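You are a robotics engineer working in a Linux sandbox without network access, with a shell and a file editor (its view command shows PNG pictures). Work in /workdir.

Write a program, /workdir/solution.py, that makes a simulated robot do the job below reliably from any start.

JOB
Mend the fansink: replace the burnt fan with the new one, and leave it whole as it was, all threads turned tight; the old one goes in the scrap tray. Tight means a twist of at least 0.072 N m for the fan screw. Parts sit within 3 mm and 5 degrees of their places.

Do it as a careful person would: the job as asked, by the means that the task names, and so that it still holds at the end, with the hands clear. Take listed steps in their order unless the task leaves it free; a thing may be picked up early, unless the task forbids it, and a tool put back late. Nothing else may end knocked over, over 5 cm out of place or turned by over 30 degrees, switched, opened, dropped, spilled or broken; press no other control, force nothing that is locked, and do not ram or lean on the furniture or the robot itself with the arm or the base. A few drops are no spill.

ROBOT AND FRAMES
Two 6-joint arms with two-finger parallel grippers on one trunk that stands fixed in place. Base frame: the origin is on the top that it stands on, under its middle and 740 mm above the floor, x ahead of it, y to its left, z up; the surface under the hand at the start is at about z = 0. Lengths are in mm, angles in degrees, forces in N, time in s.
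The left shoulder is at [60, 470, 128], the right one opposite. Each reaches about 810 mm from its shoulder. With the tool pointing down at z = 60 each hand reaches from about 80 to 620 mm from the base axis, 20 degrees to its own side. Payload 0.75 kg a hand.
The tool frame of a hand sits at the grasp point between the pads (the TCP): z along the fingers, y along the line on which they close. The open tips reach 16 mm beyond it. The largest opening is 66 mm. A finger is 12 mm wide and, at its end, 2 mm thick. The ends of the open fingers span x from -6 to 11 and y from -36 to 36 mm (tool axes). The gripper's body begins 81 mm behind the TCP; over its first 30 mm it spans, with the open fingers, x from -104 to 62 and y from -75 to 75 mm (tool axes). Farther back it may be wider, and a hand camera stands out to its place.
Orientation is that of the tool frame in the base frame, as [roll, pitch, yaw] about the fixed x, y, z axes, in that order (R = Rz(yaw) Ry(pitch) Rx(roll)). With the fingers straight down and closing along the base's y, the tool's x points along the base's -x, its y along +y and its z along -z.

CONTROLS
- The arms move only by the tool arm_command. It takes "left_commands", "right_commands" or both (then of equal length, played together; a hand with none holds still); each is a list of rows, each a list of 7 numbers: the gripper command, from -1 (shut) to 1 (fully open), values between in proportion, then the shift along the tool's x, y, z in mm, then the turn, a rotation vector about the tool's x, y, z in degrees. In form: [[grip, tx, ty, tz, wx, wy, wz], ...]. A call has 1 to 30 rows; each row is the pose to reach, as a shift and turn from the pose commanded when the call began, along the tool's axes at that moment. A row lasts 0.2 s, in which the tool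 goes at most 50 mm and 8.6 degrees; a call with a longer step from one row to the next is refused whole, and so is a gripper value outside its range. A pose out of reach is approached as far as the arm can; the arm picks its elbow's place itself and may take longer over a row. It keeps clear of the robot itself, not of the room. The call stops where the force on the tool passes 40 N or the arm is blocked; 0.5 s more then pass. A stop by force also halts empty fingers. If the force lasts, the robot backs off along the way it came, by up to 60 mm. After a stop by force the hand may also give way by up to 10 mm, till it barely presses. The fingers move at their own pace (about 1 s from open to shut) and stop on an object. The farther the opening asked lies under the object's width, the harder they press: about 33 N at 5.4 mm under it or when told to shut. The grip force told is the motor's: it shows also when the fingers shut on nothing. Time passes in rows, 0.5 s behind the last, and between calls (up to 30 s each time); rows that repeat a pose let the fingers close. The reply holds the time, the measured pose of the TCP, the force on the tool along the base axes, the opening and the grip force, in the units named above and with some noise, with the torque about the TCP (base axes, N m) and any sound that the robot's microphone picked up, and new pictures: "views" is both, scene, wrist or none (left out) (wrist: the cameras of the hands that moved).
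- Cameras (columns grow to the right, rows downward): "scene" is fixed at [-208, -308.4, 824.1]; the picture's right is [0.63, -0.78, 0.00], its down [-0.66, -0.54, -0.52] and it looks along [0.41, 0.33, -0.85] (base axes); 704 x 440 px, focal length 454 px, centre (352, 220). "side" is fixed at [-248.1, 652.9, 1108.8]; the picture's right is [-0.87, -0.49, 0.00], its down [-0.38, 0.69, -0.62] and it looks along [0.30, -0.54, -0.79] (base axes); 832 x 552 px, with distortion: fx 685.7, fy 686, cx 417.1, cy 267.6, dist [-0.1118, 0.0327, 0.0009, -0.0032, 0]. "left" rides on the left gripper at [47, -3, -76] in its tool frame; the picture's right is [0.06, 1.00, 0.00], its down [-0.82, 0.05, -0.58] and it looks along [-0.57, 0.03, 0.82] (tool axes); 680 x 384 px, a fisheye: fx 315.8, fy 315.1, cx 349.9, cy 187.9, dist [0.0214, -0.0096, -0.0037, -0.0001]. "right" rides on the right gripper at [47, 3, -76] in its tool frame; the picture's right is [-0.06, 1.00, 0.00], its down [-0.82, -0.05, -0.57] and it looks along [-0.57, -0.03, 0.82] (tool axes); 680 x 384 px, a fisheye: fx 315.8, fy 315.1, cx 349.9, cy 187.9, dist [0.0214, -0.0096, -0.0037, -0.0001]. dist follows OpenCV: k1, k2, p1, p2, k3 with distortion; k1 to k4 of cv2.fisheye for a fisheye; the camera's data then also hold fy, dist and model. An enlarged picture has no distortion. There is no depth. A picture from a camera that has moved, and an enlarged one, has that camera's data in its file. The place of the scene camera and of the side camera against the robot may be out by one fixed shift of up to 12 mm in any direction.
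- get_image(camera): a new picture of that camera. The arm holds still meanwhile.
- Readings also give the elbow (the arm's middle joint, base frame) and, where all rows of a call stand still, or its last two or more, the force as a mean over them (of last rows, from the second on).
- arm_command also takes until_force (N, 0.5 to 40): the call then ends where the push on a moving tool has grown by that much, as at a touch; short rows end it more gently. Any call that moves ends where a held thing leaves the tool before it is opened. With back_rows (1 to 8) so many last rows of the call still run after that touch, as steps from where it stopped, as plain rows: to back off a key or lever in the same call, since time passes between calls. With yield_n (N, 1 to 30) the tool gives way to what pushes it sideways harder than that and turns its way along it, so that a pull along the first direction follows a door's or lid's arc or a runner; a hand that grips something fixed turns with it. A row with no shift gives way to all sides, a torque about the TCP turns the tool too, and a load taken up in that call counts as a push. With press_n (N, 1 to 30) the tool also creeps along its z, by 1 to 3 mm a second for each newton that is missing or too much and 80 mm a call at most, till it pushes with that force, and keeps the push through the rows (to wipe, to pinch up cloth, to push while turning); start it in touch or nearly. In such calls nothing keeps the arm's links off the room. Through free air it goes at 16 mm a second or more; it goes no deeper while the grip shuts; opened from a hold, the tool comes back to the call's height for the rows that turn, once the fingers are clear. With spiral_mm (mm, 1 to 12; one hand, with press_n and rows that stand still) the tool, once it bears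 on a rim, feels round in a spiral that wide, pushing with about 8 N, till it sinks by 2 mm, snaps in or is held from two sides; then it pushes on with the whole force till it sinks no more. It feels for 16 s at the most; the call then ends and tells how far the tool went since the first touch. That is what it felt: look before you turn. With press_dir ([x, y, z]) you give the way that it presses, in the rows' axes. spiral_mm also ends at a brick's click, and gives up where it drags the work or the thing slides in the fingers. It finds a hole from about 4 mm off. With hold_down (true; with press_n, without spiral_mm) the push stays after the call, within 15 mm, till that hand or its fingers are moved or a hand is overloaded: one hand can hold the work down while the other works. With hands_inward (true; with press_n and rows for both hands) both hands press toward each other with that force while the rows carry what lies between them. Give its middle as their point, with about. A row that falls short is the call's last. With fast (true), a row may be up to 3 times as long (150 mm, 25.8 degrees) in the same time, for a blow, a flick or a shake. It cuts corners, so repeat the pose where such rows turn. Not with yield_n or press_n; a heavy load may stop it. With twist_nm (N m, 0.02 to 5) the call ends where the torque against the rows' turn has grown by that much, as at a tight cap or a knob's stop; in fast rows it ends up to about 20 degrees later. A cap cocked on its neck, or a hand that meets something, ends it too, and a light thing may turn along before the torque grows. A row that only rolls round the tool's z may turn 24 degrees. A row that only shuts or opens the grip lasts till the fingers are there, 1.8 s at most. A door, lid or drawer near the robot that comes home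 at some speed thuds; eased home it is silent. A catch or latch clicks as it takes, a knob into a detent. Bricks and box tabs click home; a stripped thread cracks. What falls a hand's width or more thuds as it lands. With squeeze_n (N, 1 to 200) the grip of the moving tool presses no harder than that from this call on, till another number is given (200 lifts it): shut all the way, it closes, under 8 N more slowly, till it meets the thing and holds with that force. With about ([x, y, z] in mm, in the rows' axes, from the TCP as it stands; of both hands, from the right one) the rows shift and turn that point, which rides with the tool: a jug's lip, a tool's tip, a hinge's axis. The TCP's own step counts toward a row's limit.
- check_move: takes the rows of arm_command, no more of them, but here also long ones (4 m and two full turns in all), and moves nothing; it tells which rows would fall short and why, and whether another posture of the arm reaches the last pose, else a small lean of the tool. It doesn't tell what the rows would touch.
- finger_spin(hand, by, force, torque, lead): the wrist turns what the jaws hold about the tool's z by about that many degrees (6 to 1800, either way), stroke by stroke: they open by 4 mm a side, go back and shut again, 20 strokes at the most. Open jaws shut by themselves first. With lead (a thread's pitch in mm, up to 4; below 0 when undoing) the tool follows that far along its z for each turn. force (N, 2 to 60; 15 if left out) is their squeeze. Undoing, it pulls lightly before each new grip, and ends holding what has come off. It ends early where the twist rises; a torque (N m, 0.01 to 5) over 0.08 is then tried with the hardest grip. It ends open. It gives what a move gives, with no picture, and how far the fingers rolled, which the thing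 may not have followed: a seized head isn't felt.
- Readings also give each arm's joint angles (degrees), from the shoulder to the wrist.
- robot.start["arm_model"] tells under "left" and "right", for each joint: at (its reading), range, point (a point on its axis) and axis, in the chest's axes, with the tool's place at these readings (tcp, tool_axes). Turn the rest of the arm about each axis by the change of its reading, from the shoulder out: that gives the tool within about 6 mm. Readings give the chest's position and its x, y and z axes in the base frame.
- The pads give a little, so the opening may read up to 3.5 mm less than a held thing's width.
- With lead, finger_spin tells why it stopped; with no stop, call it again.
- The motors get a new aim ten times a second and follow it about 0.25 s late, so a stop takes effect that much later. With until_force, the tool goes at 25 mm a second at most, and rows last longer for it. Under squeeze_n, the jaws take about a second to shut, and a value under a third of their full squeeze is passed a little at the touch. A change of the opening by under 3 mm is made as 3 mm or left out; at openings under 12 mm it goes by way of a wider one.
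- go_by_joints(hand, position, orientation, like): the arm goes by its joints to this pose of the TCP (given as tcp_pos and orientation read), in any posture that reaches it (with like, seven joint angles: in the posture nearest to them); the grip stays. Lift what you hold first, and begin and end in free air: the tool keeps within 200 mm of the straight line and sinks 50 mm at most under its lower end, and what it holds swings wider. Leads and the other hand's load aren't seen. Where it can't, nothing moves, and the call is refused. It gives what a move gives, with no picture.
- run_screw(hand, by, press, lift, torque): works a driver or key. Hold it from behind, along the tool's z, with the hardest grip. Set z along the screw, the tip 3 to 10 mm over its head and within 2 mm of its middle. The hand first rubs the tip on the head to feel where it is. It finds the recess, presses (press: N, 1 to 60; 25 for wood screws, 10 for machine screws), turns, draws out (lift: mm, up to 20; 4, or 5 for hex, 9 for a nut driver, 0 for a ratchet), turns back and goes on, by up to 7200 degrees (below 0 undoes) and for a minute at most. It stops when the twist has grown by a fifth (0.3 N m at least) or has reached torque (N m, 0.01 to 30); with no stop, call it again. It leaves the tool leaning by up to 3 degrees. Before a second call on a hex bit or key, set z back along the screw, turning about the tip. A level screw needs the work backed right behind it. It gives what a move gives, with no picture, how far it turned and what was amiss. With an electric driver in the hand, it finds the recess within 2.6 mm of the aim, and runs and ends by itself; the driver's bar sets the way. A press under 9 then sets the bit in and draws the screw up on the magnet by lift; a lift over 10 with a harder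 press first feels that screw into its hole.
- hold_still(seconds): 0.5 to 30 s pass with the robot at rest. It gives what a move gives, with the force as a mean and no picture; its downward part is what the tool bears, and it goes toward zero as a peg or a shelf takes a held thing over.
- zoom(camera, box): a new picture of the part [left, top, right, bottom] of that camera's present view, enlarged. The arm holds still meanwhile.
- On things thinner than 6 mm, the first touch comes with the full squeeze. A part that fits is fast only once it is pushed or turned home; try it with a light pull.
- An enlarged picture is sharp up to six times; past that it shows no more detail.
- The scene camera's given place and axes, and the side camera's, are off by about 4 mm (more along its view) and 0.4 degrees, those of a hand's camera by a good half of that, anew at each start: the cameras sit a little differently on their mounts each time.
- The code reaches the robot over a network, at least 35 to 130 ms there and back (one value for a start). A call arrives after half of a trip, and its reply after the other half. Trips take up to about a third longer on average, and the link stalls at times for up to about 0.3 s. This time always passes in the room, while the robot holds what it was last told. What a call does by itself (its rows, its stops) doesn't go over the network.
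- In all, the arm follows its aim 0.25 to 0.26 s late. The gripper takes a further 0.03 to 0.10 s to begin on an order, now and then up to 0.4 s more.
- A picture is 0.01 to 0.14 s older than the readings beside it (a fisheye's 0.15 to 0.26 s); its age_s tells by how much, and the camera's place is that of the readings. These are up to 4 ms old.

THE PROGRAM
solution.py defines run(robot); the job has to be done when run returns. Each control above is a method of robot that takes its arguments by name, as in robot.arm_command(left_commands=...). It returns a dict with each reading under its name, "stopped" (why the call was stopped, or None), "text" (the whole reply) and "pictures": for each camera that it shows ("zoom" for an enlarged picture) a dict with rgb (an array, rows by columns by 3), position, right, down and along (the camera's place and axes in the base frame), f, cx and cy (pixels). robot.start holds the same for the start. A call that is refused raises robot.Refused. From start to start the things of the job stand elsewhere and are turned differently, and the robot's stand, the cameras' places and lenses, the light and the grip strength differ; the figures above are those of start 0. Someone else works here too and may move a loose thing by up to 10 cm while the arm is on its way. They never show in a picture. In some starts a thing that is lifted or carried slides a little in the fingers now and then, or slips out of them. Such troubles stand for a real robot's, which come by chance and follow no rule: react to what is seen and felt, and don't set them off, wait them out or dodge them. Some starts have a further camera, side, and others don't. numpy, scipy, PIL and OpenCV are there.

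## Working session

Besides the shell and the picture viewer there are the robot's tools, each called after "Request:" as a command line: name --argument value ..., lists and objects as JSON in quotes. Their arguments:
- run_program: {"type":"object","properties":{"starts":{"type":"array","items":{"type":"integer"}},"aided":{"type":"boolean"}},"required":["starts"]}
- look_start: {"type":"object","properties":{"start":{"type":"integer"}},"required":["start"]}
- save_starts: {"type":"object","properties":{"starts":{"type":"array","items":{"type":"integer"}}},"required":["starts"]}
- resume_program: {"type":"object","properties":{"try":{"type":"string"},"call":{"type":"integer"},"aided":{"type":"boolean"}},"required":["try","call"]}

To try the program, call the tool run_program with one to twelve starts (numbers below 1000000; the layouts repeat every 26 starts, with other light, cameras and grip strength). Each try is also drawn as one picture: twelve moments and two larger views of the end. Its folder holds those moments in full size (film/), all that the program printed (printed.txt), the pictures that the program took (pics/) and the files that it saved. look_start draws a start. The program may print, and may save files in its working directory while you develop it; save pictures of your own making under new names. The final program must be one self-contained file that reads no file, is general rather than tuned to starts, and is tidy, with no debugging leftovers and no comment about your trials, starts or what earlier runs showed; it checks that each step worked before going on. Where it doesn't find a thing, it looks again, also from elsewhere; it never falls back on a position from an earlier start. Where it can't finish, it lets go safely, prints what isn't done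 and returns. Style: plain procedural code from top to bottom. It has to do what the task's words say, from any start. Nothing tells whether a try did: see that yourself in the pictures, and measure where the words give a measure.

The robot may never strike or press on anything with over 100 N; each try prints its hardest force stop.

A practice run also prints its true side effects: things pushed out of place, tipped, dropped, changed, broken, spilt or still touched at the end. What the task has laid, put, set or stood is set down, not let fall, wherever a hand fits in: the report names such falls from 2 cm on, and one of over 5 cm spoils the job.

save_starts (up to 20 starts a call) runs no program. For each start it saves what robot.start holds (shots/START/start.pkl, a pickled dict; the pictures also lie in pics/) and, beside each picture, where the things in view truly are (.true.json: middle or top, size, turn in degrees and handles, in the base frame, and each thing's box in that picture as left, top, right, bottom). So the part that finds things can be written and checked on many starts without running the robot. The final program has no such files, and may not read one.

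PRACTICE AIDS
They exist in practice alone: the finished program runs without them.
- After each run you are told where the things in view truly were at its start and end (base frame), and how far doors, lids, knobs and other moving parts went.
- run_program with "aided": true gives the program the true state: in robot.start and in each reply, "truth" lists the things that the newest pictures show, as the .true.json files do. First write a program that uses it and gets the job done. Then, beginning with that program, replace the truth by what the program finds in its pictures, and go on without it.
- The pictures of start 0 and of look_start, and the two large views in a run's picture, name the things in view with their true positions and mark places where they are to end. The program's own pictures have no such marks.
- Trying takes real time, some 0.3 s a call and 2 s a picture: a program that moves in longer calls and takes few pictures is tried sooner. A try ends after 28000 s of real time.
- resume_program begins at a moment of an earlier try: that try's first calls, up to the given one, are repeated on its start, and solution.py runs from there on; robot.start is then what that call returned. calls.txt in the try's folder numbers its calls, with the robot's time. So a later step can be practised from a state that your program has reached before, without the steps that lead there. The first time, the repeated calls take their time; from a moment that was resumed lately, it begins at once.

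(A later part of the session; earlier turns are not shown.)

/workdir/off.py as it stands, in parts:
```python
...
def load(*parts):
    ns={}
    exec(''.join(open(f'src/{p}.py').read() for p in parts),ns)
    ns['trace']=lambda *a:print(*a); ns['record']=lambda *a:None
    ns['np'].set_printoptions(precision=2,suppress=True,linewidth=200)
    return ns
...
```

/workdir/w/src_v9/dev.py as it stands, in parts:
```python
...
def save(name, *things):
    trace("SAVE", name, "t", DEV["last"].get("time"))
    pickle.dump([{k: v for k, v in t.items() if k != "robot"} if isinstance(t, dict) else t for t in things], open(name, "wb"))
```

Request:
resume_program --try "081_start186" --call 305 --aided true

```text
start 186: the program ran to its end; ended at 380 s after 1 calls; force stops 0; side effects: fc guard is still touched; picture: runs/082_start186/film.png
truly, at the start (base frame, mm): server heat sink middle [110.0, 0.0, 39.0], turned -90.0 degrees; new fan middle [127.0, -157.0, 13.0], turned 129.0 degrees; finger guard middle [110.0, 0.0, 66.0], turned -90.0 degrees; fan screw middle [85.0, 24.0, 54.0], turned -90.0 degrees; fan screw middle [134.0, -25.0, 54.0], turned -90.0 degrees; burnt fan middle [110.0, 0.0, 51.0], turned -90.0 degrees; scrap tray top [81.0, 203.0, 4.0], turned -89.0 degrees; fansink leaflet middle [340.0, 294.0, 133.0], turned -74.0 degrees; dust cap middle [535.0, 171.0, 10.0], turned 90.0 degrees; cold plate leaflet middle [336.0, -210.0, 133.0], turned 90.0 degrees; dust cap middle [535.0, 229.0, 10.0], turned 90.0 degrees; manifold block middle [580.0, -305.0, 8.0], turned 90.0 degrees; scrap tray middle [81.0, 203.0, 18.0], turned -89.0 degrees; hose fitting middle [615.0, 176.0, 23.0], turned 90.0 degrees; hose fitting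 middle [615.0, 224.0, 23.0], turned 90.0 degrees; hex driver middle [601.0, 341.0, 69.0], turned 90.0 degrees
truly, at the end (base frame, mm): server heat sink middle [110.0, 0.0, 39.0], turned -90.0 degrees; new fan middle [111.0, 0.0, 51.0], turned -90.0 degrees; finger guard middle [78.0, 202.0, 61.0], turned -90.0 degrees; fan screw middle [54.0, 227.0, 48.0], turned 162.0 degrees; fan screw middle [103.0, 177.0, 49.0], turned 128.0 degrees; burnt fan middle [78.0, 203.0, 17.0], turned -90.0 degrees; scrap tray top [81.0, 203.0, 4.0], turned -89.0 degrees; scrap tray middle [81.0, 203.0, 18.0], turned -89.0 degrees; short cross screwdriver middle [-10.0, -233.0, 69.0], turned -90.0 degrees; fansink leaflet middle [340.0, 294.0, 133.0], turned -74.0 degrees; cold plate leaflet middle [336.0, -210.0, 133.0], turned 90.0 degrees
time: 380.3
left_tcp_pos: [76.5, 201.3, 75.1]
left_orientation: [-179.0, -1.0, 179.5]
left_contact_force: [1.4, -1.2, -7.9]
left_wrist_torque: [-0.25, -0.03, -0.01]
left_gripper_width: 59.0
left_gripper_force: 25.2
left_joint angles: [85.7, -9.1, 0.0, 131.1, 1.3, 57.1, 84.4]
left_elbow: [61.1, 458.9, 434.0]
right_tcp_pos: [114.4, -277.8, 264.7]
right_orientation: [177.6, 0.8, -179.9]
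right_contact_force: [-0.4, 2.0, 1.1]
right_wrist_torque: [0.07, 0.03, -0.03]
right_gripper_width: 66.0
right_gripper_force: 0.0
right_joint angles: [74.3, -31.3, 0.0, 111.9, -0.1, 96.9, 74.1]
right_elbow: [32.0, -571.1, 414.9]
left joints allow a turn about the tool's z of: [260.0, -90.0]
chest position: [0.0, 0.1, 127.9]
chest axes: [[1.0, 0.0, 0.0], [0.0, 1.0, 0.0], [0.0, 0.0, 1.0]]
```

Request:
resume_program --try "081_start186" --call 306 --aided true

```text
start 186: the program ran to its end; ended at 382 s after 1 calls; force stops 0; side effects: none; picture: runs/083_start186/film.png
truly, at the start (base frame, mm): server heat sink middle [110.0, 0.0, 39.0], turned -90.0 degrees; new fan middle [127.0, -157.0, 13.0], turned 129.0 degrees; finger guard middle [110.0, 0.0, 66.0], turned -90.0 degrees; fan screw middle [85.0, 24.0, 54.0], turned -90.0 degrees; fan screw middle [134.0, -25.0, 54.0], turned -90.0 degrees; burnt fan middle [110.0, 0.0, 51.0], turned -90.0 degrees; scrap tray top [81.0, 203.0, 4.0], turned -89.0 degrees; fansink leaflet middle [340.0, 294.0, 133.0], turned -74.0 degrees; dust cap middle [535.0, 171.0, 10.0], turned 90.0 degrees; cold plate leaflet middle [336.0, -210.0, 133.0], turned 90.0 degrees; dust cap middle [535.0, 229.0, 10.0], turned 90.0 degrees; manifold block middle [580.0, -305.0, 8.0], turned 90.0 degrees; scrap tray middle [81.0, 203.0, 18.0], turned -89.0 degrees; hose fitting middle [615.0, 176.0, 23.0], turned 90.0 degrees; hose fitting middle [615.0, 224.0, 23.0], turned 90.0 degrees; hex driver middle [601.0, 341.0, 69.0], turned 90.0 degrees
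truly, at the end (base frame, mm): server heat sink middle [110.0, 0.0, 39.0], turned -90.0 degrees; new fan middle [111.0, 0.0, 51.0], turned -90.0 degrees; finger guard middle [81.0, 162.0, 32.0], turned -86.0 degrees; fan screw middle [56.0, 187.0, 42.0], turned 156.0 degrees; fan screw middle [107.0, 150.0, 13.0], turned 132.0 degrees; burnt fan middle [78.0, 203.0, 17.0], turned -90.0 degrees; scrap tray top [81.0, 203.0, 4.0], turned -89.0 degrees; scrap tray middle [81.0, 203.0, 18.0], turned -89.0 degrees; short cross screwdriver middle [-10.0, -233.0, 69.0], turned -90.0 degrees; fansink leaflet middle [340.0, 294.0, 133.0], turned -74.0 degrees; cold plate leaflet middle [336.0, -210.0, 133.0], turned 90.0 degrees
time: 382.3
left_tcp_pos: [94.5, 154.4, 120.6]
left_orientation: [-179.7, -1.6, 178.5]
left_contact_force: [0.6, 3.2, -2.6]
left_wrist_torque: [-0.26, 0.03, 0.02]
left_gripper_width: 0.0
left_gripper_force: 19.7
left_joint angles: [82.7, -4.0, 0.0, 115.8, 1.8, 68.2, 80.5]
left_elbow: [65.1, 431.9, 431.0]
right_tcp_pos: [114.5, -277.9, 264.6]
right_orientation: [177.6, 0.8, -179.9]
right_contact_force: [-0.4, -0.3, 0.3]
right_wrist_torque: [-0.06, 0.07, -0.02]
right_gripper_width: 66.0
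right_gripper_force: 0.0
right_joint angles: [74.3, -31.3, 0.0, 111.9, -0.1, 96.9, 74.1]
right_elbow: [32.0, -571.1, 414.9]
left joints allow a turn about the tool's z of: [250.0, -90.0]
chest position: [0.0, 0.1, 127.9]
chest axes: [[1.0, 0.0, 0.0], [0.0, 1.0, 0.0], [0.0, 0.0, 1.0]]
stopped in row 5 (left hand): the held thing left the tool; the commanded pose is now the measured one
```

```bash
cd /workdir && cp w/final_v5.py solution.py; ls -d runs/08[2-9]*
```

```text
runs/082_start186
runs/083_start186
```

```bash
cd /workdir && cmp solution.py runs/081_start188/solution.py && cmp solution.py runs/080_start164/solution.py && echo "solution.py is the tested file"; python3 - <<'E'
import glob,json,os
from PIL import Image, ImageDraw
d='runs/081_start181'
ps=[]
for p in sorted(glob.glob(d+'/pics/*zoom*.json')):
    j=json.load(open(p))
    if 'position' not in j or j['f']>1500: continue
    ps.append((p,[round(v) for v in j['position']],round(j['f'])))
w=[k for k,p in enumerate(ps) if p[2]<300 and p[1][1]<0]
sel=[ps[w[1]],ps[w[1]+1],ps[w[1]+2],ps[w[2]],ps[w[2]+2],ps[-1]]
W=H=330
im=Image.new('RGB',(W*6,H))
for k,(p,pos,f) in enumerate(sel):
    q=Image.open(p.replace('.json','.png')).convert('RGB'); q.thumbnail((W,H))
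    ImageDraw.Draw(q).text((4,4),os.path.basename(p)[:3]+str(pos),fill=(255,0,255))
    im.paste(q,(k*W,0))
im.save('w/check181.png')
E
```

```text
solution.py is the tested file
```

View /workdir/w/check181.png

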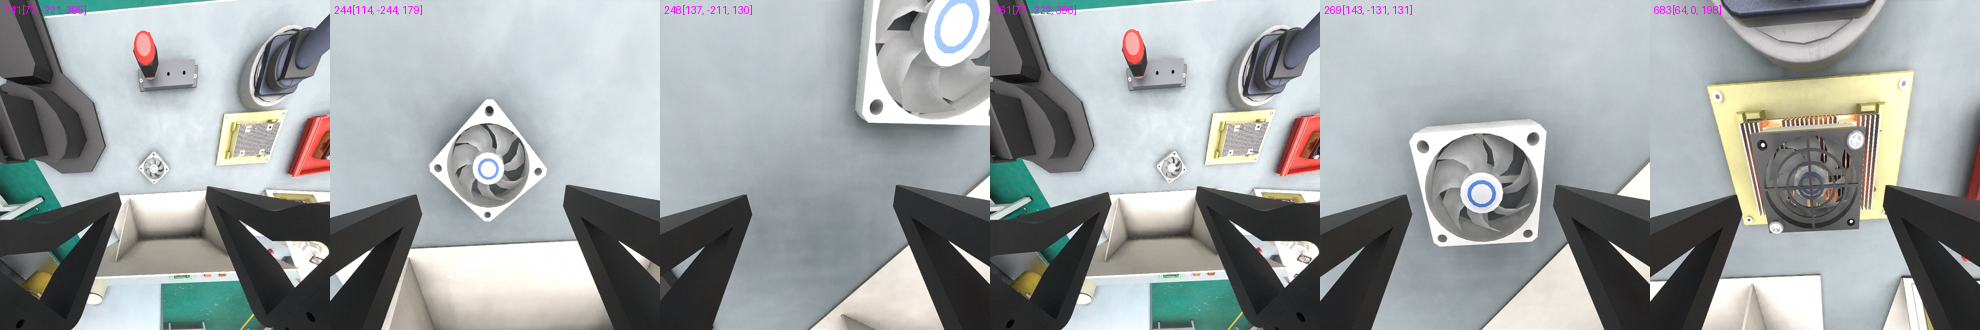

